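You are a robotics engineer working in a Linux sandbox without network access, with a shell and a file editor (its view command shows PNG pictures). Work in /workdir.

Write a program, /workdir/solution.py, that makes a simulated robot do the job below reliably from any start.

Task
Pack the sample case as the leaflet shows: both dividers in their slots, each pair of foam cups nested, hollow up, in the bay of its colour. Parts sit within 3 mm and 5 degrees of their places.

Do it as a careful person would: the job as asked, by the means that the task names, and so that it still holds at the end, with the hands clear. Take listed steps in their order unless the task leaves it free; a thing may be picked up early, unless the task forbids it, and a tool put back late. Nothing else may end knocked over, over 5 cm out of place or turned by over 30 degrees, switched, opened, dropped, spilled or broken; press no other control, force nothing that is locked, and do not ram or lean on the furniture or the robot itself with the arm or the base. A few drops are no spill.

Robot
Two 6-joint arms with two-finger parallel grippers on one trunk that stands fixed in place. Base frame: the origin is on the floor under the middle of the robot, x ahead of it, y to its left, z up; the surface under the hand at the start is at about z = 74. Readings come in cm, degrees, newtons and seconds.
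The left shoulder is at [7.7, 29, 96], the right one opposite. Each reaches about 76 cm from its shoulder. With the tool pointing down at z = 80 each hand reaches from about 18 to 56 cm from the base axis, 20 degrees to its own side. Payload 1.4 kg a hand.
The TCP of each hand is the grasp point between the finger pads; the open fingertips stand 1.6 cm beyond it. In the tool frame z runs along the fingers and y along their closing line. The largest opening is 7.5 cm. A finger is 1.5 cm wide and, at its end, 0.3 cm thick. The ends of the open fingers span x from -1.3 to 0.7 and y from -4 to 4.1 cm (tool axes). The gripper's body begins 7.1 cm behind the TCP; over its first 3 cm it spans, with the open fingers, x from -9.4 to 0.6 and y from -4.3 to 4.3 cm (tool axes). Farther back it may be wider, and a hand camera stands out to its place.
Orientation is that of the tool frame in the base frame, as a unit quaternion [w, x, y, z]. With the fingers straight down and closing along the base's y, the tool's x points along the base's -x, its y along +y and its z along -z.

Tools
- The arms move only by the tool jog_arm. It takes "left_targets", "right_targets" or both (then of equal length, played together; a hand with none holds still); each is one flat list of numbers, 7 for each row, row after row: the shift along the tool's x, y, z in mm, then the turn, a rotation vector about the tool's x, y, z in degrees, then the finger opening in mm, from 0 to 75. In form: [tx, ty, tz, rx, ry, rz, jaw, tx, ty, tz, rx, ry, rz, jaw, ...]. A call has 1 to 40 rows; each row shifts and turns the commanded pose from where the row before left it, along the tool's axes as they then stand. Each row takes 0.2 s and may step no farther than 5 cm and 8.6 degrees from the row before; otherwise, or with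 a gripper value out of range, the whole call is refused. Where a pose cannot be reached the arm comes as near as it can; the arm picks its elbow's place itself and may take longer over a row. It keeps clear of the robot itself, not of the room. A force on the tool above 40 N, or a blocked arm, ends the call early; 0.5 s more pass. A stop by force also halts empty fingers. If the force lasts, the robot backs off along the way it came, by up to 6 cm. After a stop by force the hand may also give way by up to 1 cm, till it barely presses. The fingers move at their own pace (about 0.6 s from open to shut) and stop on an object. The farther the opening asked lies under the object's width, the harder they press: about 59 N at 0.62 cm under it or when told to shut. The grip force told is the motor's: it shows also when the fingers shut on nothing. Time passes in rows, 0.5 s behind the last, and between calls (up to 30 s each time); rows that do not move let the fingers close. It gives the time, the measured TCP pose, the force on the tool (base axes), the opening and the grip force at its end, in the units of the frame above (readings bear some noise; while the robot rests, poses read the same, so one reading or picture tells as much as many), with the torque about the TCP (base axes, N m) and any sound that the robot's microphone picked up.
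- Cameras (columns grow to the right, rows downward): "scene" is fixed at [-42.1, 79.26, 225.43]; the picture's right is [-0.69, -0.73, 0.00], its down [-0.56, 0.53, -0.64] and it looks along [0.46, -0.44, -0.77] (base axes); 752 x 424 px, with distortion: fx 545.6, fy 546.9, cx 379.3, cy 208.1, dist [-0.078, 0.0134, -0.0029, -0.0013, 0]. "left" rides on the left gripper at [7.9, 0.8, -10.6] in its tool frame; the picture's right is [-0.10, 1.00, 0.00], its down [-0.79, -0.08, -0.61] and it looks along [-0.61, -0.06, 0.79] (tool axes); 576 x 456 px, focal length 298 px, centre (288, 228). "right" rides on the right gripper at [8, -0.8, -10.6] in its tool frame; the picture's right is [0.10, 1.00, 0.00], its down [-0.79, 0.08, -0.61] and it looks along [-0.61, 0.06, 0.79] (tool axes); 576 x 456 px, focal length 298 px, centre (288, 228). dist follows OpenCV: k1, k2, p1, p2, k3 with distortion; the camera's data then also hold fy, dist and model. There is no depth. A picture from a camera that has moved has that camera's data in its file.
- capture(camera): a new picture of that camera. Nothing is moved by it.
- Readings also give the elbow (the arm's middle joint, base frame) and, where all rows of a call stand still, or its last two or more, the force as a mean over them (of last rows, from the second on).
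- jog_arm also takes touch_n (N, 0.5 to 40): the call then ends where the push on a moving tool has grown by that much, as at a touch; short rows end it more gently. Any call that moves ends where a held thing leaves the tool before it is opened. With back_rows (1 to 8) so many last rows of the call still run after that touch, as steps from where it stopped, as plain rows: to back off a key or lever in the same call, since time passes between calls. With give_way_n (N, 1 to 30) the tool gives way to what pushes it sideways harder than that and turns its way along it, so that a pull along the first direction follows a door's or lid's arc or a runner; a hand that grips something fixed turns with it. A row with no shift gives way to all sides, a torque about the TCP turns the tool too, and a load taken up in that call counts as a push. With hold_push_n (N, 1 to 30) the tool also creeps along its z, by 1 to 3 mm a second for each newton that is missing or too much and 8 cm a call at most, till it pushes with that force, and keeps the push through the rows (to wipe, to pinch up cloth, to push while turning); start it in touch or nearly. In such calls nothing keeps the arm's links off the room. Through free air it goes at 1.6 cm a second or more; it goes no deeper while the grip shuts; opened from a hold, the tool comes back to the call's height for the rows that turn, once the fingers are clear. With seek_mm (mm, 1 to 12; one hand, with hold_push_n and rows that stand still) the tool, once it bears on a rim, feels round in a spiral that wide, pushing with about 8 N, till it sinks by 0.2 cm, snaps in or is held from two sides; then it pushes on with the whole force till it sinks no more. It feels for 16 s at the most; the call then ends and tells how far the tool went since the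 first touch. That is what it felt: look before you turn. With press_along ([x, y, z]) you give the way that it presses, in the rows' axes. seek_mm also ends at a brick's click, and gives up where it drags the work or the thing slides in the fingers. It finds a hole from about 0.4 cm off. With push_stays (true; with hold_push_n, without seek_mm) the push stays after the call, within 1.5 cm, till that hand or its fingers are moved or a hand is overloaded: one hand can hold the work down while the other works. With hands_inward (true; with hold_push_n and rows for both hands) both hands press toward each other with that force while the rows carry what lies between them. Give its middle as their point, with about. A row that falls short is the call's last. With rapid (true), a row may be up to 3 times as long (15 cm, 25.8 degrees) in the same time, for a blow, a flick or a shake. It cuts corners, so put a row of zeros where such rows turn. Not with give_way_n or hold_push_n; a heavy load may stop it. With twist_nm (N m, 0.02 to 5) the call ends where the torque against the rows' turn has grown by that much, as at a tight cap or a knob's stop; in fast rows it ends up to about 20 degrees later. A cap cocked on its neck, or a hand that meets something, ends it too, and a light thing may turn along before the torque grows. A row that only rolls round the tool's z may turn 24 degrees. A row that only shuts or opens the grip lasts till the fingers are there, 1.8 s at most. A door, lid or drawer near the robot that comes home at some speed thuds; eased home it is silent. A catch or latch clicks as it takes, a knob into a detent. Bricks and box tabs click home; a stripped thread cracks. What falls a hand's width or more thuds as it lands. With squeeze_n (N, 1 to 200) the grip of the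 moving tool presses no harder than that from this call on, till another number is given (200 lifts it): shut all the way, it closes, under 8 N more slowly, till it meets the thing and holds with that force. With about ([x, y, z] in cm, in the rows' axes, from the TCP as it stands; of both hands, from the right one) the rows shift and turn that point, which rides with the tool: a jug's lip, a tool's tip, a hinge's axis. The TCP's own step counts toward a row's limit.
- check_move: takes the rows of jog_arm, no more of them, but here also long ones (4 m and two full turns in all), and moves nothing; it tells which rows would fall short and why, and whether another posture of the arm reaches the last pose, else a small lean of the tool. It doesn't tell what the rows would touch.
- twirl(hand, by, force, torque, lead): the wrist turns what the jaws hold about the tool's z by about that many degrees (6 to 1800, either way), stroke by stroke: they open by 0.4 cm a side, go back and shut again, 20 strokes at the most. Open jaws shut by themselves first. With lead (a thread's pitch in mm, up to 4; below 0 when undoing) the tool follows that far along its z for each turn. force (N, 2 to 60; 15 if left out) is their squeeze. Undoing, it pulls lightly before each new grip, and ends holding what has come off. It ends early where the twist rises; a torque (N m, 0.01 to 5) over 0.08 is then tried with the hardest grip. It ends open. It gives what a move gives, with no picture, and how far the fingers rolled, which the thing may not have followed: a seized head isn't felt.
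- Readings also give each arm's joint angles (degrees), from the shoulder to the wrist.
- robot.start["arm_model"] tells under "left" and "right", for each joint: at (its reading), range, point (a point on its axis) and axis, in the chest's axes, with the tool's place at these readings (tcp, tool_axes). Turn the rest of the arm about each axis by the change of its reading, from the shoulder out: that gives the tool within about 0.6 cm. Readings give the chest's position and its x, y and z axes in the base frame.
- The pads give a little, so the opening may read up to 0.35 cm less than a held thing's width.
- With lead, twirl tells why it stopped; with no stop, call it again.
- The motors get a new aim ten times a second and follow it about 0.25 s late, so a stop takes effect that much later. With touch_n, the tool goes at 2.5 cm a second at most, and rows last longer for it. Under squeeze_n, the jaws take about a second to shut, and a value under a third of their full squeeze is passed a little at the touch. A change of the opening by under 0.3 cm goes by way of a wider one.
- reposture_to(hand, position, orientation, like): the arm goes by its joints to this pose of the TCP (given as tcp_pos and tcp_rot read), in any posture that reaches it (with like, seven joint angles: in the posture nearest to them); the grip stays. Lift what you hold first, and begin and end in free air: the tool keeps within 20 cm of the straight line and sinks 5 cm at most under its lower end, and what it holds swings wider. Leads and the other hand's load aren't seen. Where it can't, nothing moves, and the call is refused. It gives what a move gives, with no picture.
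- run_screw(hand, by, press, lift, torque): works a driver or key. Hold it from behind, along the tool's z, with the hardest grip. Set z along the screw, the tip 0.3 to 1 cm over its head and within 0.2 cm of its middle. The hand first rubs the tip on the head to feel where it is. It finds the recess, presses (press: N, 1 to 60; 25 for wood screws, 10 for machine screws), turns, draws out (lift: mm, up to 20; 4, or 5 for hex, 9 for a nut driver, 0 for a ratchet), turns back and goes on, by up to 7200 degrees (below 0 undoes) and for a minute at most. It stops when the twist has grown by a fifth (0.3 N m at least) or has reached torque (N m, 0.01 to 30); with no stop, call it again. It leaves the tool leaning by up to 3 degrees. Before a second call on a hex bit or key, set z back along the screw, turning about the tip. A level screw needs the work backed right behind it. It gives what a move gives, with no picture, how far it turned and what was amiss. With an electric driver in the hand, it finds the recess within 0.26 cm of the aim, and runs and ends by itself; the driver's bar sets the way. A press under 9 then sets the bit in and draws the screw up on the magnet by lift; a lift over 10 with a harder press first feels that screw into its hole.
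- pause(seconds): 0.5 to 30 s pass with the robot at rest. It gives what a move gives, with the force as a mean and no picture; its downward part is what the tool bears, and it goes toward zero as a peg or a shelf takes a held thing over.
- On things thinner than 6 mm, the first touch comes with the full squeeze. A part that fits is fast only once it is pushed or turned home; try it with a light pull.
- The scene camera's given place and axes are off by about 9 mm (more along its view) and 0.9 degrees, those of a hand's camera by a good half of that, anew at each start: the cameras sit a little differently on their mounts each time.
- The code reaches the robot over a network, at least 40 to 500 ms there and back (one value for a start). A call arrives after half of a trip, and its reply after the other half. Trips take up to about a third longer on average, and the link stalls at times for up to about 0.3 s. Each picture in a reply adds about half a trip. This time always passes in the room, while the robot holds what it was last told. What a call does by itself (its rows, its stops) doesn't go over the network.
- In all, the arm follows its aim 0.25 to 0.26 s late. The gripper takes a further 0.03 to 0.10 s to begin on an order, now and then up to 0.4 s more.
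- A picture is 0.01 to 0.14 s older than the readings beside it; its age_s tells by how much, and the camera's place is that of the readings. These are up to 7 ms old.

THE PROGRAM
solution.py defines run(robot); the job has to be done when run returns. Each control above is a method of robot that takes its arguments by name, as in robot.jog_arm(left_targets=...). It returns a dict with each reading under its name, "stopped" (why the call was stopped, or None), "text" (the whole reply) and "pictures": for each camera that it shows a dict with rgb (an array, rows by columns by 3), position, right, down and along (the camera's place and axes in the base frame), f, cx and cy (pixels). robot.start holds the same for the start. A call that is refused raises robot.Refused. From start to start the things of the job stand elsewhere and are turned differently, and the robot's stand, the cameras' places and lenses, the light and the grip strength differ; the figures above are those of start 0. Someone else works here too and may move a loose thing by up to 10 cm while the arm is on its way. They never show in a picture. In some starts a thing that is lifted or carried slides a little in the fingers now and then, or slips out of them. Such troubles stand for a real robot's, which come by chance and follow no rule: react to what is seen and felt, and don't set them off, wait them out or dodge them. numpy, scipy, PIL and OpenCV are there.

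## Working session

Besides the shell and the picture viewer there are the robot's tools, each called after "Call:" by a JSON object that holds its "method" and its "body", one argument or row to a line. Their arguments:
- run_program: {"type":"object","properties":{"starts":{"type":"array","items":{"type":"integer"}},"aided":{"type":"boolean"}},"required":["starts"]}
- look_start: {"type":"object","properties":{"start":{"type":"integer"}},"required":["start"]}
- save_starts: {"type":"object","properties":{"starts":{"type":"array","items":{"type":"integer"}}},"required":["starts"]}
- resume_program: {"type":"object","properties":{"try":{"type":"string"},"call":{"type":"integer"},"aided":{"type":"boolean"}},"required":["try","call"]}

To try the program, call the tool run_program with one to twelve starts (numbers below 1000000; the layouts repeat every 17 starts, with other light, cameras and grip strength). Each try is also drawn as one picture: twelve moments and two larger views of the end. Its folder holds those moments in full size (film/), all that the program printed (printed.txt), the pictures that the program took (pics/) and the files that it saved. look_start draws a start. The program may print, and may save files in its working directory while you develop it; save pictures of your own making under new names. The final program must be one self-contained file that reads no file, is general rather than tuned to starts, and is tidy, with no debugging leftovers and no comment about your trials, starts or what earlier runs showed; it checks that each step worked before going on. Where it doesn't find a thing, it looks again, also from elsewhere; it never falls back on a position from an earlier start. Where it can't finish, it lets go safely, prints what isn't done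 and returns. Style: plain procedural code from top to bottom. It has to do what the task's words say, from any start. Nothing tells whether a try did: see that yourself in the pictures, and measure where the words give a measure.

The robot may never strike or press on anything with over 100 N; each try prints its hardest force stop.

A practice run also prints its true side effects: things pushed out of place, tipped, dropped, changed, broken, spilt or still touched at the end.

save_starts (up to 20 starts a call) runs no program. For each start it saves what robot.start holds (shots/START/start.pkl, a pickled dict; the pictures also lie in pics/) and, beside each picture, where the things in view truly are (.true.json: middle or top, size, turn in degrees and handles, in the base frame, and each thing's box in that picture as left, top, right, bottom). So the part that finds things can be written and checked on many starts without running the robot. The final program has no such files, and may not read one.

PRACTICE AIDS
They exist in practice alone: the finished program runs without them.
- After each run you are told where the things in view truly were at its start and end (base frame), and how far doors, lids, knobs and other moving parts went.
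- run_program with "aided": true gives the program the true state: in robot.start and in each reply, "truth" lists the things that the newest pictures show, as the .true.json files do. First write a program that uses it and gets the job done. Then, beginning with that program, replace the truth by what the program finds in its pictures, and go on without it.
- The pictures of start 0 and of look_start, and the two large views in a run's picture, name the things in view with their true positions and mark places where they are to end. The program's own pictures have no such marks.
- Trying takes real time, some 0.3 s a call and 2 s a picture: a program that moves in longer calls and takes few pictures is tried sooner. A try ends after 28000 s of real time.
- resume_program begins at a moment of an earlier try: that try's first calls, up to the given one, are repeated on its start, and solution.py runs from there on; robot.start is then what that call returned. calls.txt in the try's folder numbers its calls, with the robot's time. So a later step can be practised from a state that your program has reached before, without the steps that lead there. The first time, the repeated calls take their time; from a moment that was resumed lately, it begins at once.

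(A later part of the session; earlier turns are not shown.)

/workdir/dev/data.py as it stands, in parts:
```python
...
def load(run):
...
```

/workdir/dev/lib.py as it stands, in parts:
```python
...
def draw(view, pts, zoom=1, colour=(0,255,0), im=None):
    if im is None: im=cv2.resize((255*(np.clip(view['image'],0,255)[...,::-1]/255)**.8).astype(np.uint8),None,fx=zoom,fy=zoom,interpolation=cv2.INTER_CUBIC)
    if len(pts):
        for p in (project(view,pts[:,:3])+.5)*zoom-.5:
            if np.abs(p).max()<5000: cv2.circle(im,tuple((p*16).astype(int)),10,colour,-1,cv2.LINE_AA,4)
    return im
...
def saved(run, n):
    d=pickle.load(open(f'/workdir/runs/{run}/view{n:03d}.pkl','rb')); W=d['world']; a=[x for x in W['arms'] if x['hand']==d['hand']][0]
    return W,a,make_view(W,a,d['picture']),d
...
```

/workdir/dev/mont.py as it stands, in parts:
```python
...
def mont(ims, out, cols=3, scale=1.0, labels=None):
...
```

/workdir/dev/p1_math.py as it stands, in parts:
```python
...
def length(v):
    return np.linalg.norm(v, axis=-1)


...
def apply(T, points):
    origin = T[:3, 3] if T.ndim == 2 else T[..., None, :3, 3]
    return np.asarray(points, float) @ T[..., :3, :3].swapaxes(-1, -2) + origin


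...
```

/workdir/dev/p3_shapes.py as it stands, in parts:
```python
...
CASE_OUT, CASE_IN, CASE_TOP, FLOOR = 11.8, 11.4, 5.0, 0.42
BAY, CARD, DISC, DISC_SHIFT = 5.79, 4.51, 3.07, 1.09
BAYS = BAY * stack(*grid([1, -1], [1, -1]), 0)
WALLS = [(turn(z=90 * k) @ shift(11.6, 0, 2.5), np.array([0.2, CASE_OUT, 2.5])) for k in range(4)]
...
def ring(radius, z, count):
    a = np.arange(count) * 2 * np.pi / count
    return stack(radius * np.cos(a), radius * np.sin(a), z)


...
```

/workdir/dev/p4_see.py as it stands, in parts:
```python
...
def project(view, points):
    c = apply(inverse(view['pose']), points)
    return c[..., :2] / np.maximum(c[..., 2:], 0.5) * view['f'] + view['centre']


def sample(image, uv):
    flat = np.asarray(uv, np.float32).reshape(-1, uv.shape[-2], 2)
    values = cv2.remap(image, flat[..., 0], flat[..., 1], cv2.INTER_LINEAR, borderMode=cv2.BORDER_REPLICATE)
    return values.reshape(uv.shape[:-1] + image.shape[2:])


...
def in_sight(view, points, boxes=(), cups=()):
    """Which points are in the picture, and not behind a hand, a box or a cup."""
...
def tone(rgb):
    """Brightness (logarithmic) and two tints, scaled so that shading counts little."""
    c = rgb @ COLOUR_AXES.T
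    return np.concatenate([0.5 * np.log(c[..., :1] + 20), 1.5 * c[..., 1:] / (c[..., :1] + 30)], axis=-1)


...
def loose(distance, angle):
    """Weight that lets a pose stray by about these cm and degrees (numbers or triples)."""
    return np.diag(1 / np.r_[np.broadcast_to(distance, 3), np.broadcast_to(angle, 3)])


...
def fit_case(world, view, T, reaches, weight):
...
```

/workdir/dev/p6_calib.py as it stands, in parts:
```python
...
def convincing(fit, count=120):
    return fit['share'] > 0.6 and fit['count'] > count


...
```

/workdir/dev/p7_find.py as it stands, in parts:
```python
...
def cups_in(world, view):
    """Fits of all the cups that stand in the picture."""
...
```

```bash
cd /workdir/dev; cat p6_calib.py p7_find.py p8_grip.py
```

```text
# ---------------------------------------------------------------- learning the arms' flaws from the case

def convincing(fit, count=120):
    return fit['share'] > 0.6 and fit['count'] > count


def sighting(arm, view, fit):
    """What one picture of the case says: the reading, the case as the camera saw it, and the weight of that."""
    spread = np.linalg.inv(fit['information'] + 1e-6 * np.eye(6)) + np.linalg.inv(loose(0.06, 0.12) ** 2)
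    return dict(arm=arm, read=view['read'], seen=inverse(view['pose']) @ fit['pose'],
                weight=np.linalg.cholesky(np.linalg.inv(spread)).T)


def calibrate(world, sightings):
    """Fit both arms' flaws and the case's place to the sightings. Gives the worst misfit, in standard deviations."""
    def adopt(values):
        world['case']['pose'] = shift(*values[:2]) @ turn(z=values[2])
        misfits = []
        for arm, flaws in zip(world['arms'], values[3:].reshape(2, -1)):
            arm['flaws'] = FLAW_USUAL + FLAW_SPREAD * flaws
            own = [s for s in sightings if s['arm'] is arm]
            if own:
                read, seen, weight = [np.array([s[key] for s in own]) for key in ('read', 'seen', 'weight')]
                miss = offset(true_tool(arm, read) @ camera_seat(arm) @ seen, world['case']['pose'])
                misfits.append(np.einsum('nij,nj->ni', weight, miss))
        return np.vstack(misfits)

    case = world['case']['pose']
    start = np.r_[case[:2, 3], heading(case), *[(arm['flaws'] - FLAW_USUAL) / FLAW_SPREAD for arm in world['arms']]]
    best = least_squares(lambda values: np.r_[adopt(values).ravel(), values[3:]], start, max_nfev=5).x
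    return np.abs(adopt(best)).max()


def first_sighting(world, arm):
    """Look for the case from one high viewpoint after another."""
    for x, y in itertools.product((44, 56, 34), (0, 18, -18)):
        distance, slant, yaw = grid([36, 40, 44], [25, 32, 39, 46], np.arange(-60, 61, 10))
        target = [x, y, 0] if world['case']['pose'] is None else world['case']['pose'][:3, 3] + [x - 44, y, 0]
        choices = best_first(world, arm, viewpoints(arm, target, distance, slant, yaw), (distance + slant) / 30)
        if not len(choices):
            continue
        travel(world, arm, choices, jaw=0)
        view = look(world, arm)
        fit = search_case(world, view, 4)
        if convincing(fit, 250):
            if world['case']['pose'] is None:
                world['home'] = world['case']['pose'] = levelled(fit['pose'])
            return sighting(arm, view, fit)
    raise Trouble('the case is not to be seen')


def further_sighting(world, arm, sightings):
    """See the case from the posture that differs most from those so far."""
    distance, slant, yaw, twist = grid([24, 29, 34], [5, 18, 31, 44], np.arange(-180, 180, 15), [-40, -20, 0, 20, 40])
    poses = viewpoints(arm, world['case']['pose'][:3, 3], distance, slant, yaw, twist)
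    earlier = posture(arm, np.array([s['read'] for s in sightings if s['arm'] is arm]))
    novelty = length((posture(arm, poses)[:, None] - earlier) * [2, 1.5, 1, 1, 1, 0.5]).min(1)
    travel(world, arm, best_first(world, arm, poses, -np.minimum(novelty, 45 * len(earlier)), room=10))
    view = look(world, arm)
    fit = fit_case(world, view, world['case']['pose'], (10, 7, 5, 3, 2, 2), loose(1.5, 3))
    if not convincing(fit, 200):
        fit = search_case(world, view, 3)
    return [sighting(arm, view, fit)] if convincing(fit, 200) else []


def learn_arms(world):
    """Calibrate both arms on the case; begin anew if the pictures disagree, as when the case is moved meanwhile."""
    for attempt in range(3):
        sightings = []
        for arm, count in zip(world['arms'] * 2, (6, 7, 1)):
            take_over(world, arm)
            for _ in range(count):
                known = sum(s['arm'] is arm for s in sightings)
                world['doubt'] = 2.5 if known < 3 else 1.0
                sightings += further_sighting(world, arm, sightings) if known else [first_sighting(world, arm)]
                misfit = calibrate(world, sightings)
                if attempt == 0 and misfit < 5:
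                    world['home'] = world['case']['pose']
                log('calib', arm['hand'], len(sightings), misfit, world['case']['pose'][:2, 3], heading(world['case']['pose']))
        if misfit < 5 and len(sightings) >= 11:
            left, right = [apply(mounting(arm), arm['base']) - arm['base'] for arm in world['arms']]
            world.update(doubt=0.0, platform=shift(*(left + right) / 2) @ turn(z=right[0] - left[0]))
            return
    raise Trouble('the pictures of the case do not agree with each other')


def make_world(robot):
    return dict(arms=[make_arm(robot, hand) for hand in HANDS], case=dict(pose=None), things=[], home=shift(38),
                platform=np.eye(4), doubt=2.5)


# ---------------------------------------------------------------- finding cups and dividers

# For each divider: the colour mix that rises toward it, its tint, and its heading in the case.
DIVIDERS = {'blue': dict(key=np.array([-0.6, -0.2, 1.0]), tint=[-0.5, -0.9], yaw=90),
            'yellow': dict(key=np.array([0.6, 0.6, -1.0]), tint=[0.25, 0.9], yaw=0)}


def bowl_points(x, y):
    return stack(x, y, np.interp(np.hypot(x, y), *CUP_INSIDE.T))


def through_mouth(points, eye):
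    """Which points inside a cup can be seen from the eye, both in the cup's frame."""
    rise = eye[..., 2:] - points[..., 2:]
    crossing = points + (eye - points) * (CUP_TOP - points[..., 2:]) / np.where(np.abs(rise) < 1e-6, 1e-6, rise)
    return (length(crossing[..., :2]) < CUP_RADIUS - 0.2) & (eye[..., 2] > CUP_TOP)


def cup_tone(view, T, boxes=(), cups=()):
    """The usual tone of the inside of a cup at T, or None where too little of it shows."""
    points = bowl_points(*np.vstack([ring(r, 0, 24) for r in (2, 3, 4)])[:, :2].T)
    points = apply(T, points[through_mouth(points, apply(inverse(T), view['pose'][:3, 3]))])
    points = points[in_sight(view, points, boxes, cups)] if len(points) else points
    return np.median(tone(sample(view['image'], project(view, points))), axis=0) if len(points) > 8 else None


def cup_edges(T, view):
    """A cup's outline along its rim and along its wall, and the borders of its stripe, as far as they face the eye."""
    uv = project(view, apply(T, CUP_HULL))
    hull = CUP_HULL[cv2.convexHull(uv.astype(np.float32), returnPoints=False)[:, 0]]
    ahead = np.roll(hull, -1, 0) - hull
    long = length(ahead) > 0.9
    points = np.vstack([hull, hull[long] + ahead[long] / 2])
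    outline = np.c_[points, unit(np.vstack([np.cross(UP, hull), ahead[long]])), 2.3 * UP - points]
    on_rim = points[:, 2] > CUP_TOP - 0.01
    stripe = []
    for side in (-1, 1):
        points = bowl_points(np.arange(-4.65, 4.7, 0.3), side * STRIPE)
        rows = np.c_[points, unit(np.gradient(points, axis=0)), np.tile([0, side, 0], (len(points), 1))]
        stripe.append(rows[through_mouth(points, apply(inverse(T), view['pose'][:3, 3]))])
    return [moved_edges(T, edges) for edges in (outline[on_rim], outline[~on_rim], np.vstack(stripe))]


def visible(view, edges, boxes, cups):
    return edges[in_sight(view, edges[:, :3], boxes, cups)] if len(edges) else edges


def fit_cup(world, views, T, weight, cup=None, reaches=(8, 6, 4, 3, 2, 2), expected=None):
    boxes, cups = solids(world, [cup])
    cups = [other for other in cups if length(other[:3, 3] - T[:3, 3]) > 5]

    def outline(T, view, reach):
        rim, wall, stripe = [visible(view, edges, boxes, cups) for edges in cup_edges(T, view)]
        inside = cup_tone(view, T, boxes, cups)
        return [(rim, None, inside), (wall, None, None), (stripe, None, inside)]
    fit = fit_edges(T, views, outline, reaches, weight, expected)
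    fit['tone'] = cup_tone(views[0], fit['pose'], boxes, cups)
    fit['stripe'] = stripe_contrast(views[0], fit['pose'])
    return fit


def stripe_contrast(view, T):
    """How well the picture shows a stripe where a cup at T would have it."""
    x = np.arange(-4.2, 4.3, 0.6)
    lines = [bowl_points(x, y) for y in (0, -1, 1)]
    eye = apply(inverse(T), view['pose'][None, :3, 3])
    uv = [project(view, apply(T, line)) for line in lines]
    seen = through_mouth(lines[0], eye) & (sample(view['free'], uv[0]) > 0.9)
    middle, left, right = [tone(sample(view['image'], each)) for each in uv]
    contrast = np.minimum(length(middle - left), length(middle - right)) - 0.7 * length(left - right)
    return (np.clip(contrast, 0, 0.3) * seen).sum(-1) / (seen.sum(-1) + 2)


def good_cup(fit, count=45):
    return fit['share'] > 0.72 and fit['count'] > count and fit['stripe'] > 0.025 and fit['tone'] is not None


def cup_near(world, view, T, cup=None):
    """The best fit of a cup whose rim appears about where that of a level cup at T would."""
    tilt, toward, yaw = grid([0, 14, 28], np.radians(np.arange(0, 360, 45)), np.arange(0, 180, 4))
    rim = shift(z=CUP_TOP - 0.4)
    poses = T @ rim @ turn(tilt * np.cos(toward), tilt * np.sin(toward)) @ turn(z=yaw) @ inverse(rim)
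    contrast = stripe_contrast(view, poses)
    fits = []
    while len(fits) < 5 and contrast.max() > 0.015 and not any(good_cup(f) and f['share'] > 0.85 for f in fits):
        k = np.argmax(contrast * ((tilt == 0) | bool(fits)))
        fits.append(fit_cup(world, [view], poses[k], loose([2, 2, 0.7], [12, 12, 10]), cup))
        contrast[(tilt == tilt[k]) & ((toward == toward[k]) | (tilt == 0))] = 0
    return max(fits, key=lambda fit: fit['share'] * good_cup(fit), default=None)


def cups_in(world, view):
    """Fits of all the cups that stand in the picture."""
    out = ring(1, 0, 80)
    rim = np.c_[CUP_RADIUS * out + CUP_TOP * UP, np.cross(UP, out), out]
    found = []
    for score, T in search(view, [rim], [0], 10):
        if score > 14 and all(length(T[:2, 3] - fit['pose'][:2, 3]) > 6 for fit in found):
            fit = cup_near(world, view, T)
            if fit and good_cup(fit) and -1.5 < fit['pose'][2, 3] < 5:
                found.append(fit)
    return found


def divider_edges(T, view):
    """The edges of a divider's outline and of its upper face, each marked toward the inside."""
    eye = apply(inverse(T), view['pose'][:3, 3])
    upper = np.argmax(np.abs(T[2, :3]))
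    edges = []
    for axis, a, b in itertools.permutations(range(3)):
        for sa, sb in itertools.product((-1, 1), repeat=2):
            front, beside = sa * eye[a] > PLATE[a], sb * eye[b] > PLATE[b]
            if front and (not beside or a == upper):
                start = PLATE * (sa * np.eye(3)[a] + sb * np.eye(3)[b] - np.eye(3)[axis])
                step = (0.5, 0.1, 0.25)[axis]
                edges.append(edge(start, start + 2 * PLATE * np.eye(3)[axis], -sb * np.eye(3)[b], step))
    return moved_edges(T, np.vstack(edges))


def fit_divider(world, views, T, weight, divider, reaches=(10, 7, 5, 3, 2, 2), expected=None):
    boxes, cups = solids(world, [divider])

    def outline(T, view, reach):
        return [(visible(view, divider_edges(T, view), boxes, cups), DIVIDERS[divider['name']]['key'], None)]
    return fit_edges(T, views, outline, reaches, weight, expected)


# ---------------------------------------------------------------- choosing grips

LEAN = 33.0
OPEN = {'cup': 2.0, 'divider': 1.5}
LOOSE = {'cup': 0.85, 'divider': 0.9}


def cup_grips(back):
    """Tool poses in a cup's frame that pinch its wall, `back` cm shallower than the deepest, and their costs."""
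    azimuth, flip, twist = grid(np.arange(0, 360, 3), [0, 180], [-12, 0, 12])
    wall = turn(z=azimuth) @ shift(0, 4.94, 3.57) @ turn(x=180 - LEAN) @ turn(z=flip)
    grips = wall @ shift(z=1 - back - np.abs(twist) / 100) @ turn(y=-twist) @ shift(0.38 - back / 2, 0, -1)
    return grips, grips, np.abs(twist) / 40


def divider_grips():
    """Tool poses in a standing divider's frame, the poses once it hangs free between the pads, and their costs."""
    along, flip, pitch, lean = grid([-6, -4, -2, 2, 4, 6], [0, 180], [-20, -10, 0, 10, 20],
                                    [0, -10, 10, -20, 20, -26, 26, -32, 32])
    top = shift(along, 0, PLATE[2] - np.where(lean == 0, 1.0, 0.45))
    hand = turn(z=flip) @ turn(y=180 - pitch) @ shift(0.3, 0, -0.8)
    return top @ turn(x=lean) @ hand, top @ hand, np.abs(along) / 15 + np.abs(pitch) / 40 + np.abs(lean) / 3


def backed(T, height=CLUTTER_TOP + 1.2):
    """The tool drawn back along its fingers until their tips stand at the given height."""
    tip = T[..., 2, 3] + TIP * T[..., 2, 2]
    return T @ shift(z=-np.maximum(height - tip, 2) / np.maximum(-T[..., 2, 2], 0.4))


def aloft(T, thing):
    """How far a thing at T has to rise to be clear of all on the table."""
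    return CLUTTER_TOP + 0.9 - apply(T, SKIN[thing['kind']])[..., 2].min(-1)


def release_pose(thing, goal, hold):
    """The thing's pose at the moment it is let go. A cup stands on its far side then, with the held side raised
    to make room for the outer finger, and sinks into place as the finger draws out."""
    if thing['kind'] == 'divider':
        return shift(z=0.05) @ goal + 0 * hold
    pivot, tilt = ((0, -4.9, 2.96), 4.0) if goal[2, 3] > FLOOR + 0.3 else ((0, -1.06, 0), 6.0 if goal[2, 3] > 0.2 else 0)
    toward = turn(z=np.degrees(np.arctan2(-hold[..., 0, 2], hold[..., 1, 2])) + 180)
    frame = toward @ shift(*pivot)
    return shift(z=0.08) @ goal @ frame @ turn(x=tilt) @ inverse(frame)


def rating(world, arm, thing, tools, rise, width, enough):
    """Cost of working at each of the tool poses: infinite without reach or room there and on the ways in and out."""
    stations = np.stack([tools, tools @ shift(z=-1), backed(tools), shift(z=rise) @ tools], axis=1)
    room = joint_room(arm, reading_for(arm, stations)).min(1)
    gap = np.full(len(tools), -1.0)
    some = room > 3
    if some.any():
        gap[some] = clearance(world, arm, stations[some], width, thing).min(1)
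    cost = np.maximum(0, 1 - room / 18) ** 2 * 3 + np.maximum(0, 1 - gap / (4 * enough)) * 1.5
    return np.where(gap > enough, cost, np.inf)


def best_move(world, thing, start, goals, arms):
    """The cheapest way to take a thing from start to one of the goals, or None."""
    kind = thing['kind']
    grips, holds, base = cup_grips(0.35) if kind == 'cup' else divider_grips()
    best = dict(cost=np.inf)
    for arm in arms:
        taking = base + rating(world, arm, thing, start @ grips, aloft(start, thing), OPEN[kind], 0.25)
        some = np.flatnonzero(np.isfinite(taking))
        for goal in goals if len(some) else ():
            tools = release_pose(thing, goal, holds[some]) @ holds[some]
            cost = taking[some] + rating(world, arm, thing, tools, aloft(goal, thing), LOOSE[kind], 0.1)
            k = some[cost.argmin()]
            if cost.min() < best['cost']:
                best = dict(cost=cost.min(), arm=arm, grip=grips[k], hold=holds[k], goal=goal)
    return best if np.isfinite(best['cost']) else None


def goals_of(world, thing):
    """The places in the case where the thing belongs; either end may point either way."""
    if thing['kind'] == 'divider':
        place = shift(z=FLOOR + PLATE[2]) @ turn(z=DIVIDERS[thing['name']]['yaw'])
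    else:
        place = shift(*BAYS[thing['bay'], :2], FLOOR + NESTED * thing['layer']) @ turn(z=90)
    return world['case']['pose'] @ place @ turn(z=np.array([0, 180]))
```

```bash
cd /workdir/dev; cat dbg.py lib.py x5.py t16.py t17.py t19.py; ls ../runs
```

```text
import pickle as _pk, time as _time
np.set_printoptions(precision=2, suppress=True, linewidth=200)
_LOG = open('log.txt', 'w')
_VIEWS = []
def log(*a):
    print(*[round(x, 2) if isinstance(x, float) else x for x in a], file=_LOG, flush=True)
def _snap(world):
    import copy
    w = dict(world, arms=[{k: v for k, v in a.items()} for a in world['arms']])
    robots = [a['robot'] for a in world['arms']]
    for a in world['arms']: a['robot'] = None
    w = copy.deepcopy(world)
    for a, r in zip(world['arms'], robots): a['robot'] = r
    return w
_N = [0]
def look(world, arm):
    import inspect
    reply = arm['robot'].capture(camera=arm['hand'])
    picture = reply['pictures'][arm['hand']]
    who = '<'.join(f.function for f in inspect.stack()[1:4])
    _pk.dump(dict(world=_snap(world), hand=arm['hand'], picture=picture, who=who, truth=reply.get('truth')), open('view%03d.pkl' % _N[0], 'wb'))
    log('[view %d]' % _N[0], arm['hand'], who)
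    world['truth'] = reply.get('truth')
    _N[0] += 1
    return make_view(world, arm, picture)
import glob, pickle, types, json, time, sys
for _f in sorted(glob.glob('/workdir/dev/p[0-9]_*.py')): exec(compile(open(_f).read(), _f, 'exec'))
from mont import mont
np.set_printoptions(precision=2, suppress=True, linewidth=170)
def fake(s): return types.SimpleNamespace(start=pickle.load(open(f'/workdir/shots/{s}/start.pkl','rb')))
def truth(s): return json.load(open(f'/workdir/shots/{s}/pics/000_scene.true.json'))['things']
def draw(view, pts, zoom=1, colour=(0,255,0), im=None):
    if im is None: im=cv2.resize((255*(np.clip(view['image'],0,255)[...,::-1]/255)**.8).astype(np.uint8),None,fx=zoom,fy=zoom,interpolation=cv2.INTER_CUBIC)
    if len(pts):
        for p in (project(view,pts[:,:3])+.5)*zoom-.5:
            if np.abs(p).max()<5000: cv2.circle(im,tuple((p*16).astype(int)),10,colour,-1,cv2.LINE_AA,4)
    return im
def log(*a): print(*[round(x, 2) if isinstance(x, float) else x for x in a])
def saved(run, n):
    d=pickle.load(open(f'/workdir/runs/{run}/view{n:03d}.pkl','rb')); W=d['world']; a=[x for x in W['arms'] if x['hand']==d['hand']][0]
    return W,a,make_view(W,a,d['picture']),d
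class Fake:
    Refused=RuntimeError
    def __init__(s,n):
        s.start=fake(n).start; s.T={h:read_pose(s.start,h) for h in HANDS}; s.w={h:7.5 for h in HANDS}; s.rows=0
    def jog_arm(s,left_targets=None,right_targets=None,**o):
        h='left' if left_targets else 'right'
        for r in np.reshape(left_targets or right_targets,(-1,7)):
            assert length(r[:3])<50 and length(r[3:6])<8.6,r
            s.T[h]=s.T[h]@nudged(np.eye(4),r[:6]/[10,10,10,1,1,1]); s.w[h]=r[6]/10; s.rows+=1
        q=Rotation.from_matrix(s.T[h][:3,:3]).as_quat()
        return {'stopped':None,h+'_tcp_pos':s.T[h][:3,3]+BOARD_HEIGHT*UP,h+'_tcp_rot':q[[3,0,1,2]],h+'_gripper_width':s.w[h]}
def true_world(s):
    r=Fake(s); W=make_world(r); tr=truth(s); c=[t for t in tr if t['name']=='sample case'][0]['centre']
    W.update(home=shift(c[0],c[1]),doubt=0); W['case']['pose']=W['home']
    for name,t in zip(DIVIDERS,tr[:2]): W['things'].append(dict(kind='divider',name=name,carrier=None,pose=shift(*t['centre'][:2],2.2)@turn(z=90)))
    for b,t in zip((0,0,1,1,2,2,3,3),[t for t in tr if t['name']=='foam cup']):
        side=np.sign(t['centre'][1]-c[1])
        W['things'].append(dict(kind='cup',name='cup%d'%b,bay=b,carrier=None,pose=shift(*t['centre'][:2],t['centre'][2]-74.8)@turn(x=-side*t['tilt'])@turn(z=t['yaw'])@shift(z=-1.8)))
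    return W


def run(robot):
    world = make_world(robot)
    learn_arms(world)
    for a in world['arms']: log(a['flaws'])
    L, R = world['arms']
    cx, cy = world['case']['pose'][:2, 3]
    for a in (L, R):
        take_over(world, a)
        for tx, ty in ((-16, 0), (-11, 21), (-11, 39), (7, 39), (7, 21)):
                d, s, y, t = grid([30, 34], [0, 10, 20, 30, 40], np.arange(-180, 180, 15), [0, 20, -20])
                travel(world, a, best_first(world, a, viewpoints(a, [cx + tx, cy + a['side'] * ty, 2], d, s, y, t), s / 25 - d / 20))
                look(world, a)
from lib import *
tot=0
for s in map(int,sys.argv[1:]):
    tr=truth(s); c=[t for t in tr if t['name']=='sample case'][0]['centre']; cups=[t for t in tr if t['name']=='foam cup']; hit=np.zeros(8,int); ims=[]
    for n in range(14,24):
        W,a,v,d=saved(f'008_start{s}',n); D=shift(c[0],c[1])@inverse(W['case']['pose']); t0=time.time(); im=draw(v,[])
        for f in cups_in(W,v):
            T=D@f['pose']; m=apply(T,[0,0,1.8]); k=np.argmin([length(m[:2]-t['centre'][:2]) for t in cups]); t=cups[k]; hit[k]+=1
            e=m+BOARD_HEIGHT*UP-t['centre']
            if length(e)>.45 or abs(tilt_of(T)-t['tilt'])>2 or t['tilt']>0 or abs(wrap(heading(T)-t['yaw'],90))>2: print(s,n,k,e,'yaw %.1f tilt %.1f/%d'%(wrap(heading(T)-t['yaw'],90),tilt_of(T),t['tilt']),f['count'],'%.2f %.2f'%(f['share'],f['stripe']),f['tone'])
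            draw(v,np.vstack(cup_edges(f['pose'],v)),im=im)
        ims.append(im)
    print(s,hit,round(time.time()-t0,1)); mont(ims,f'../tmp/c{s}.png',4,.8)
from lib import *
ims=[]
for s in (1,6,10,11,14,3):
    tr=truth(s); c=[t for t in tr if t['name']=='sample case'][0]['centre']
    for n in (14,19,5):
        W,a,v,d=saved(f'008_start{s}',n); D=W['case']['pose']@inverse(shift(c[0],c[1])); im=draw(v,[],1)
        out=[]
        for name,t in zip(DIVIDERS,tr[:2]):
            T=D@shift(*t['centre'][:2],2.2)@turn(z=90); dv=dict(name=name)
            f=fit_divider(W,[v],T,loose(1,3),dv,(5,3,2,2)); T2=f['pose']
            top=apply(T2,stack(np.arange(-10,10),0,2.2)); side=apply(T2,stack(np.arange(-10,10),0,0.5))
            tt=[np.median(tone(sample(v['image'],project(v,p))),0) for p in (top,side)]
            print(s,n,name,offset(T2,T),f['count'],'%.2f'%f['share'],*tt)
            draw(v,divider_edges(T2,v),im=im,colour=(0,0,255))
        if n!=5: ims.append(im)
mont(ims,'../tmp/m.png',4,.8)
from lib import *
for s in range(17):
    W=true_world(s); out=[]; t0=time.time()
    for th in W['things'][:2]:
        m=best_move(W,th,place_of(th),goals_of(W,th),W['arms'])
        out.append('None' if m is None else '%s %.1f u%.0f l%.0f'%(m['arm']['hand'][0],m['cost'],m['hold'][0,3],np.degrees(np.arcsin(m['grip'][1,2]))))
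        put(th,goals_of(W,th)[0])
    for th in W['things'][2:]:
        o=[]
        for layer in (0,1):
            th['layer']=layer; m=best_move(W,th,place_of(th),goals_of(W,th),W['arms'])
            o.append(' -- ' if m is None else '%s%.1f'%(m['arm']['hand'][0],m['cost']))
        out.append('/'.join(o))
    print(s,' | '.join(out),round(time.time()-t0,1))
002_start1
003_start4
004_start16
004_start4
005_start4
006_start4
007_start0
007_start1
007_start11
007_start5
008_start1
008_start10
008_start11
008_start14
008_start3
008_start6
```

```bash
cd /workdir/dev; cat mont.py; ls ../runs/008_start14 ../shots | head -80; ls ../tmp | head -50; python3 -c "
import json
for t in json.load(open('/workdir/shots/14/pics/000_scene.true.json'))['things']: print(t)"
```

```text
import sys, cv2, numpy as np
def mont(ims, out, cols=3, scale=1.0, labels=None):
    r=[]
    for i,im in enumerate(ims):
        if isinstance(im,str): 
            lab=im.split('/')[-1]; im=cv2.imread(im)
        else: lab=labels[i] if labels else str(i)
        im=cv2.resize(im,None,fx=scale,fy=scale,interpolation=cv2.INTER_CUBIC if scale>=1 else cv2.INTER_AREA)
        cv2.putText(im,lab,(5,15),0,.5,(0,255,255),1); r.append(im)
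    h=max(i.shape[0] for i in r); w=max(i.shape[1] for i in r)
    r=[cv2.copyMakeBorder(i,0,h-i.shape[0],0,w-i.shape[1],0) for i in r]
    while len(r)%cols: r.append(np.zeros_like(r[0]))
    cv2.imwrite(out,np.vstack([np.hstack(r[k:k+cols]) for k in range(0,len(r),cols)]))
if __name__=='__main__':
    mont(sys.argv[4:],sys.argv[1],int(sys.argv[2]),float(sys.argv[3]))
../runs/008_start14:
calls.txt
film
film.png
log.txt
pics
printed.txt
solution.py
view000.pkl
view001.pkl
view002.pkl
view003.pkl
view004.pkl
view005.pkl
view006.pkl
view007.pkl
view008.pkl
view009.pkl
view010.pkl
view011.pkl
view012.pkl
view013.pkl
view014.pkl
view015.pkl
view016.pkl
view017.pkl
view018.pkl
view019.pkl
view020.pkl
view021.pkl
view022.pkl
view023.pkl

../shots:
0
1
10
11
12
13
14
15
16
2
3
4
5
6
7
8
9
c1.png
c10.png
c11.png
c14.png
c3.png
c6.png
calib.pkl
m.png
m2.png
p0.png
p5.png
scenes0.png
scenes1.png
scenes2.png
{'name': 'slotted divider', 'centre': [21.2, 5.5, 77.0], 'size': [22.5, 0.3, 4.4], 'yaw': -90.0, 'tilt': 0, 'foot_top_z': [74.8, 79.2], 'box': [273, 225, 366, 290]}
{'name': 'slotted divider', 'centre': [17.7, 5.5, 77.0], 'size': [22.5, 0.3, 4.4], 'yaw': -90.0, 'tilt': 0, 'foot_top_z': [74.8, 79.2], 'box': [263, 239, 357, 301]}
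{'name': 'foam cup', 'centre': [41.0, 25.5, 76.6], 'size': [10.0, 10.0, 3.6], 'yaw': 150.0, 'tilt': 0, 'foot_top_z': [74.8, 78.4], 'box': [272, 120, 318, 157]}
{'name': 'foam cup', 'centre': [25.0, -14.5, 76.6], 'size': [10.0, 10.0, 3.6], 'yaw': -10.0, 'tilt': 0, 'foot_top_z': [74.8, 78.4], 'box': [388, 267, 439, 318]}
{'name': 'foam cup', 'centre': [47.4, -33.4, 76.6], 'size': [10.0, 10.0, 3.6], 'yaw': -78.0, 'tilt': 0, 'foot_top_z': [74.8, 78.4], 'box': [525, 225, 574, 273]}
{'name': 'foam cup', 'centre': [21.1, 48.2, 76.6], 'size': [10.0, 10.0, 3.6], 'yaw': 12.0, 'tilt': 0, 'foot_top_z': [74.8, 78.4], 'box': [137, 135, 182, 176]}
{'name': 'foam cup', 'centre': [41.1, -17.1, 76.6], 'size': [10.0, 10.0, 3.6], 'yaw': 96.0, 'tilt': 0, 'foot_top_z': [74.8, 78.4], 'box': [440, 210, 490, 257]}
{'name': 'foam cup', 'centre': [25.0, 25.5, 76.6], 'size': [10.0, 10.0, 3.6], 'yaw': 84.0, 'tilt': 0, 'foot_top_z': [74.8, 78.4], 'box': [227, 171, 275, 215]}
{'name': 'foam cup', 'centre': [42.2, 41.6, 76.6], 'size': [10.0, 10.0, 3.6], 'yaw': -37.0, 'tilt': 0, 'foot_top_z': [74.8, 78.4], 'box': [219, 80, 256, 118]}
{'name': 'foam cup', 'centre': [21.5, -32.5, 76.6], 'size': [10.0, 10.0, 3.6], 'yaw': 135.0, 'tilt': 0, 'foot_top_z': [74.8, 78.4], 'box': [459, 330, 509, 371]}
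{'name': 'sample case', 'centre': [36.0, 5.5, 77.3], 'size': [23.6, 23.6, 5.0], 'yaw': -90.0, 'tilt': 0, 'foot_top_z': [74.8, 79.8], 'box': [279, 127, 436, 278]}
{'name': 'sample case board', 'centre': [32.0, 5.5, 75.1], 'size': [86.0, 32.0, 2.2], 'yaw': -90.0, 'tilt': 0, 'foot_top_z': [74.0, 76.2], 'box': [161, 97, 558, 365]}
{'name': 'sample case leaflet', 'centre': [64.0, -3.2, 87.3], 'size': [42.0, 19.3, 26.5], 'yaw': -80.0, 'tilt': 0, 'foot_top_z': [74.0, 100.5], 'box': [357, 2, 593, 196]}
```

View /workdir/start0/pics/000_scene.png

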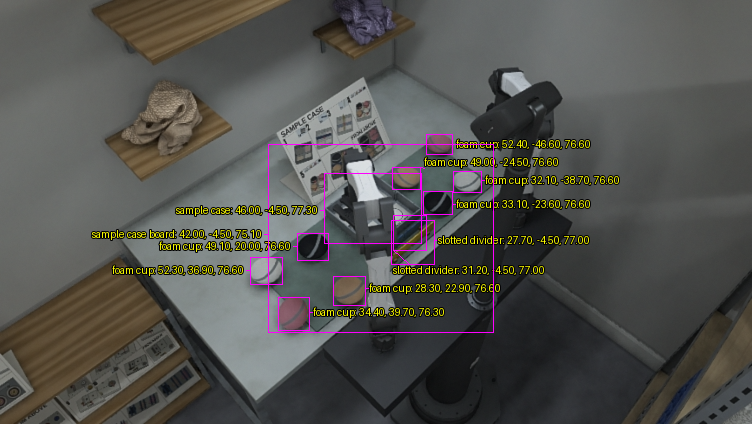

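```bash
cd /workdir/dev; cat > t20.py <<'E'
from lib import *
ims=[]
for s,n in ((14,14),(14,19),(14,15),(14,20),(1,14),(1,19),(1,17),(1,5)):
    W,a,v,d=saved(f'008_start{s}',n); ims.append(draw(v,[]))
mont(ims,'../tmp/m.png',4,.85)
E
python3 t20.py
```

```text
(no output)
```

View /workdir/tmp/m.png

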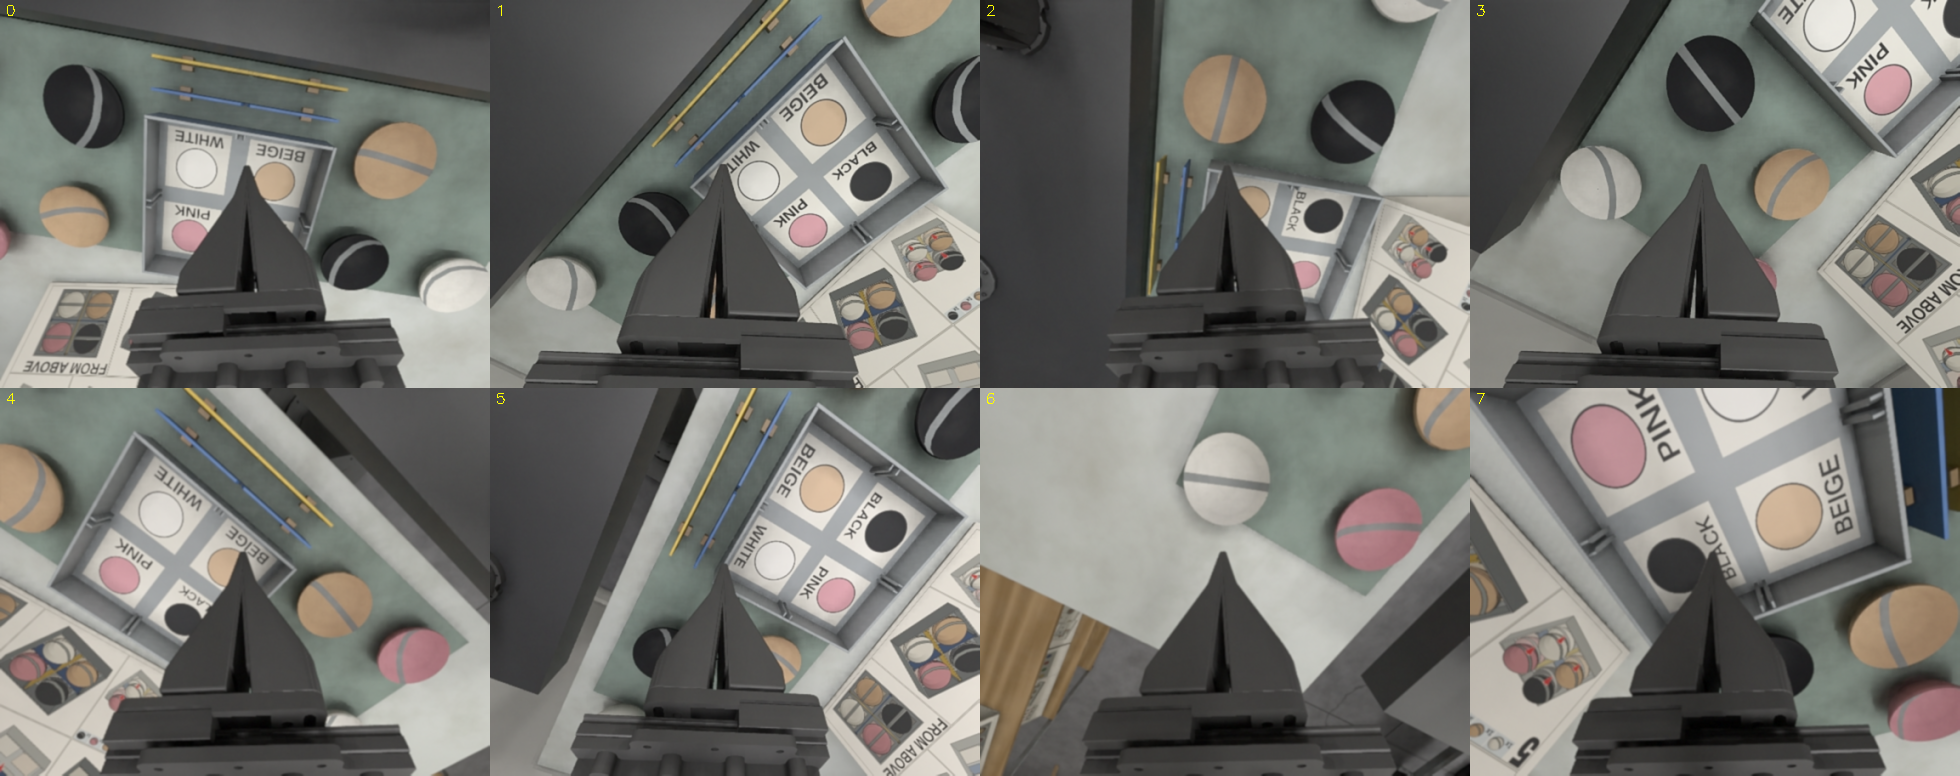

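```bash
cd /workdir/dev; cat > t21.py <<'E'
from lib import *
def disc_tones(view, T):
    out=[]
    for bay in BAYS:
        points = apply(T, ring(2, FLOOR, 16) + bay + [DISC_SHIFT, 0, 0])
        points = points[in_sight(view, points, [(T @ wall, half) for wall, half in WALLS])]
        out.append(np.median(tone(sample(view['image'], project(view, points))), axis=0) if len(points) > 8 else np.full(3, np.nan))
    return np.array(out)
for s in (1,6,10,11,14,3):
    D={'left':[],'right':[]}
    for n in range(14):
        W,a,v,d=saved(f'008_start{s}',n); Wf=saved(f'008_start{s}',14)[0]
        if n in(0,6): continue
        f=fit_case(W,v,W['case']['pose'],(10,7,5,3,2,2),loose(1.5,3))
        if convincing(f): D[a['hand']].append(disc_tones(v,f['pose']))
    for h,ns in (('left',(15,16,17,18)),('right',(20,21,22,23))):
        m=np.nanmedian(D[h],0); print(s,h,*m)
        seen=[]
        for n in ns:
            W,a,v,d=saved(f'008_start{s}',n)
            for f in cups_in(W,v):
                if all(length(f['pose'][:2,3]-p)>4 for p in seen):
                    seen.append(f['pose'][:2,3]); print('     ',f['tone'],length(f['tone']-m))
E
python3 t21.py
```

```text
1 left [ 2.06  0.01 -0.01] [2.61 0.46 0.14] [2.6  0.25 0.3 ] [2.73 0.03 0.05]
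      [2.51 0.53 0.16] [0.71 0.12 0.32 0.55]
      [2.54 0.28 0.35] [0.66 0.29 0.09 0.43]
      [ 1.94  0.   -0.01] [0.12 0.83 0.77 0.79]
      [2.63 0.03 0.07] [0.57 0.44 0.32 0.1 ]
1 right [ 2.09 -0.   -0.02] [2.65 0.47 0.13] [2.67 0.25 0.29] [2.78 0.03 0.04]
      [2.51 0.53 0.15] [0.7  0.15 0.35 0.58]
      [2.58 0.28 0.34] [0.68 0.29 0.11 0.45]
      [ 1.93  0.   -0.02] [0.16 0.87 0.84 0.85]
      [2.52 0.03 0.06] [0.44 0.46 0.35 0.26]
6 left [ 2.   -0.08 -0.09] [2.59 0.35 0.05] [2.6  0.13 0.22] [ 2.73 -0.07 -0.04]
      [2.48 0.42 0.07] [0.71 0.13 0.35 0.57]
      [2.51 0.18 0.27] [0.67 0.3  0.11 0.46]
      [ 1.91 -0.08 -0.09] [0.09 0.81 0.79 0.82]
      [ 2.61 -0.07 -0.02] [0.61 0.43 0.32 0.12]
6 right [ 2.08 -0.02 -0.03] [2.62 0.44 0.12] [2.67 0.23 0.29] [2.76 0.   0.03]
      [2.51 0.27 0.34] [0.63 0.3  0.17 0.47]
      [2.57 0.01 0.04] [0.5  0.44 0.34 0.19]
      [ 1.92 -0.02 -0.03] [0.17 0.85 0.85 0.85]
      [2.42 0.51 0.14] [0.65 0.21 0.4  0.62]
10 left [ 2.08 -0.06 -0.09] [2.64 0.39 0.05] [2.63 0.17 0.22] [ 2.78 -0.03 -0.03]
      [2.53 0.44 0.07] [0.69 0.12 0.33 0.55]
      [2.56 0.2  0.27] [0.65 0.3  0.09 0.44]
      [ 1.97 -0.05 -0.09] [0.12 0.81 0.77 0.82]
      [ 2.66 -0.04 -0.02] [0.58 0.43 0.32 0.12]
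10 right [ 2.04 -0.09 -0.11] [2.59 0.35 0.02] [2.6  0.13 0.19] [ 2.69 -0.07 -0.06]
      [2.51 0.16 0.24] [0.64 0.3  0.11 0.43]
      [ 1.93 -0.08 -0.11] [0.11 0.8  0.77 0.77]
      [2.43 0.41 0.05] [0.65 0.17 0.36 0.56]
      [ 2.5  -0.08 -0.04] [0.47 0.44 0.33 0.19]
11 left [ 2.06 -0.05 -0.05] [2.63 0.4  0.1 ] [2.58 0.18 0.27] [ 2.74 -0.03  0.01]
      [ 1.94 -0.04 -0.04] [0.12 0.84 0.75 0.81]
      [2.52 0.22 0.31] [0.65 0.3  0.08 0.45]
      [ 2.68 -0.03  0.03] [0.62 0.44 0.34 0.07]
      [2.5  0.46 0.11] [0.69 0.14 0.33 0.56]
      [ 1.97 -0.05 -0.05] [0.09 0.81 0.72 0.78]
11 right [2.07 0.01 0.01] [2.64 0.49 0.17] [2.62 0.27 0.33] [2.75 0.04 0.08]
      [2.46 0.55 0.19] [0.68 0.19 0.35 0.59]
      [2.54 0.3  0.38] [0.66 0.29 0.1  0.45]
      [1.93 0.01 0.01] [0.14 0.87 0.8  0.83]
      [2.55 0.05 0.09] [0.49 0.45 0.33 0.2 ]
14 left [ 2.05 -0.01 -0.01] [2.61 0.45 0.13] [2.59 0.24 0.29] [2.72 0.02 0.04]
      [2.44 0.28 0.35] [0.6  0.32 0.17 0.49]
      [ 1.91 -0.   -0.01] [0.15 0.85 0.79 0.81]
      [2.64 0.02 0.06] [0.59 0.43 0.32 0.08]
      [2.5  0.52 0.15] [0.71 0.13 0.33 0.56]
14 right [ 2.07 -0.01 -0.01] [2.61 0.45 0.14] [2.61 0.23 0.3 ] [2.74 0.01 0.05]
      [2.48 0.27 0.35] [0.61 0.31 0.15 0.47]
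      [2.57 0.02 0.06] [0.5  0.44 0.33 0.17]
      [ 1.9  -0.01 -0.02] [0.18 0.86 0.82 0.84]
      [2.51 0.52 0.16] [0.71 0.12 0.34 0.57]
3 left [2.04 0.05 0.03] [2.6  0.53 0.2 ] [2.59 0.31 0.36] [2.72 0.09 0.11]
      [2.47 0.38 0.4 ] [0.66 0.29 0.14 0.48]
      [1.99 0.05 0.03] [0.05 0.8  0.74 0.74]
      [2.45 0.6  0.22] [0.71 0.16 0.35 0.59]
      [2.6  0.09 0.11] [0.57 0.45 0.33 0.12]
3 right [1.99 0.03 0.02] [2.58 0.5  0.18] [2.58 0.28 0.35] [2.67 0.06 0.09]
      [2.48 0.32 0.39] [0.68 0.29 0.11 0.44]
      [1.88 0.03 0.02] [0.11 0.86 0.81 0.79]
      [2.51 0.06 0.11] [0.53 0.45 0.33 0.15]
      [2.44 0.57 0.2 ] [0.72 0.16 0.35 0.57]
      [1.95 0.03 0.03] [0.04 0.8  0.75 0.72]
```

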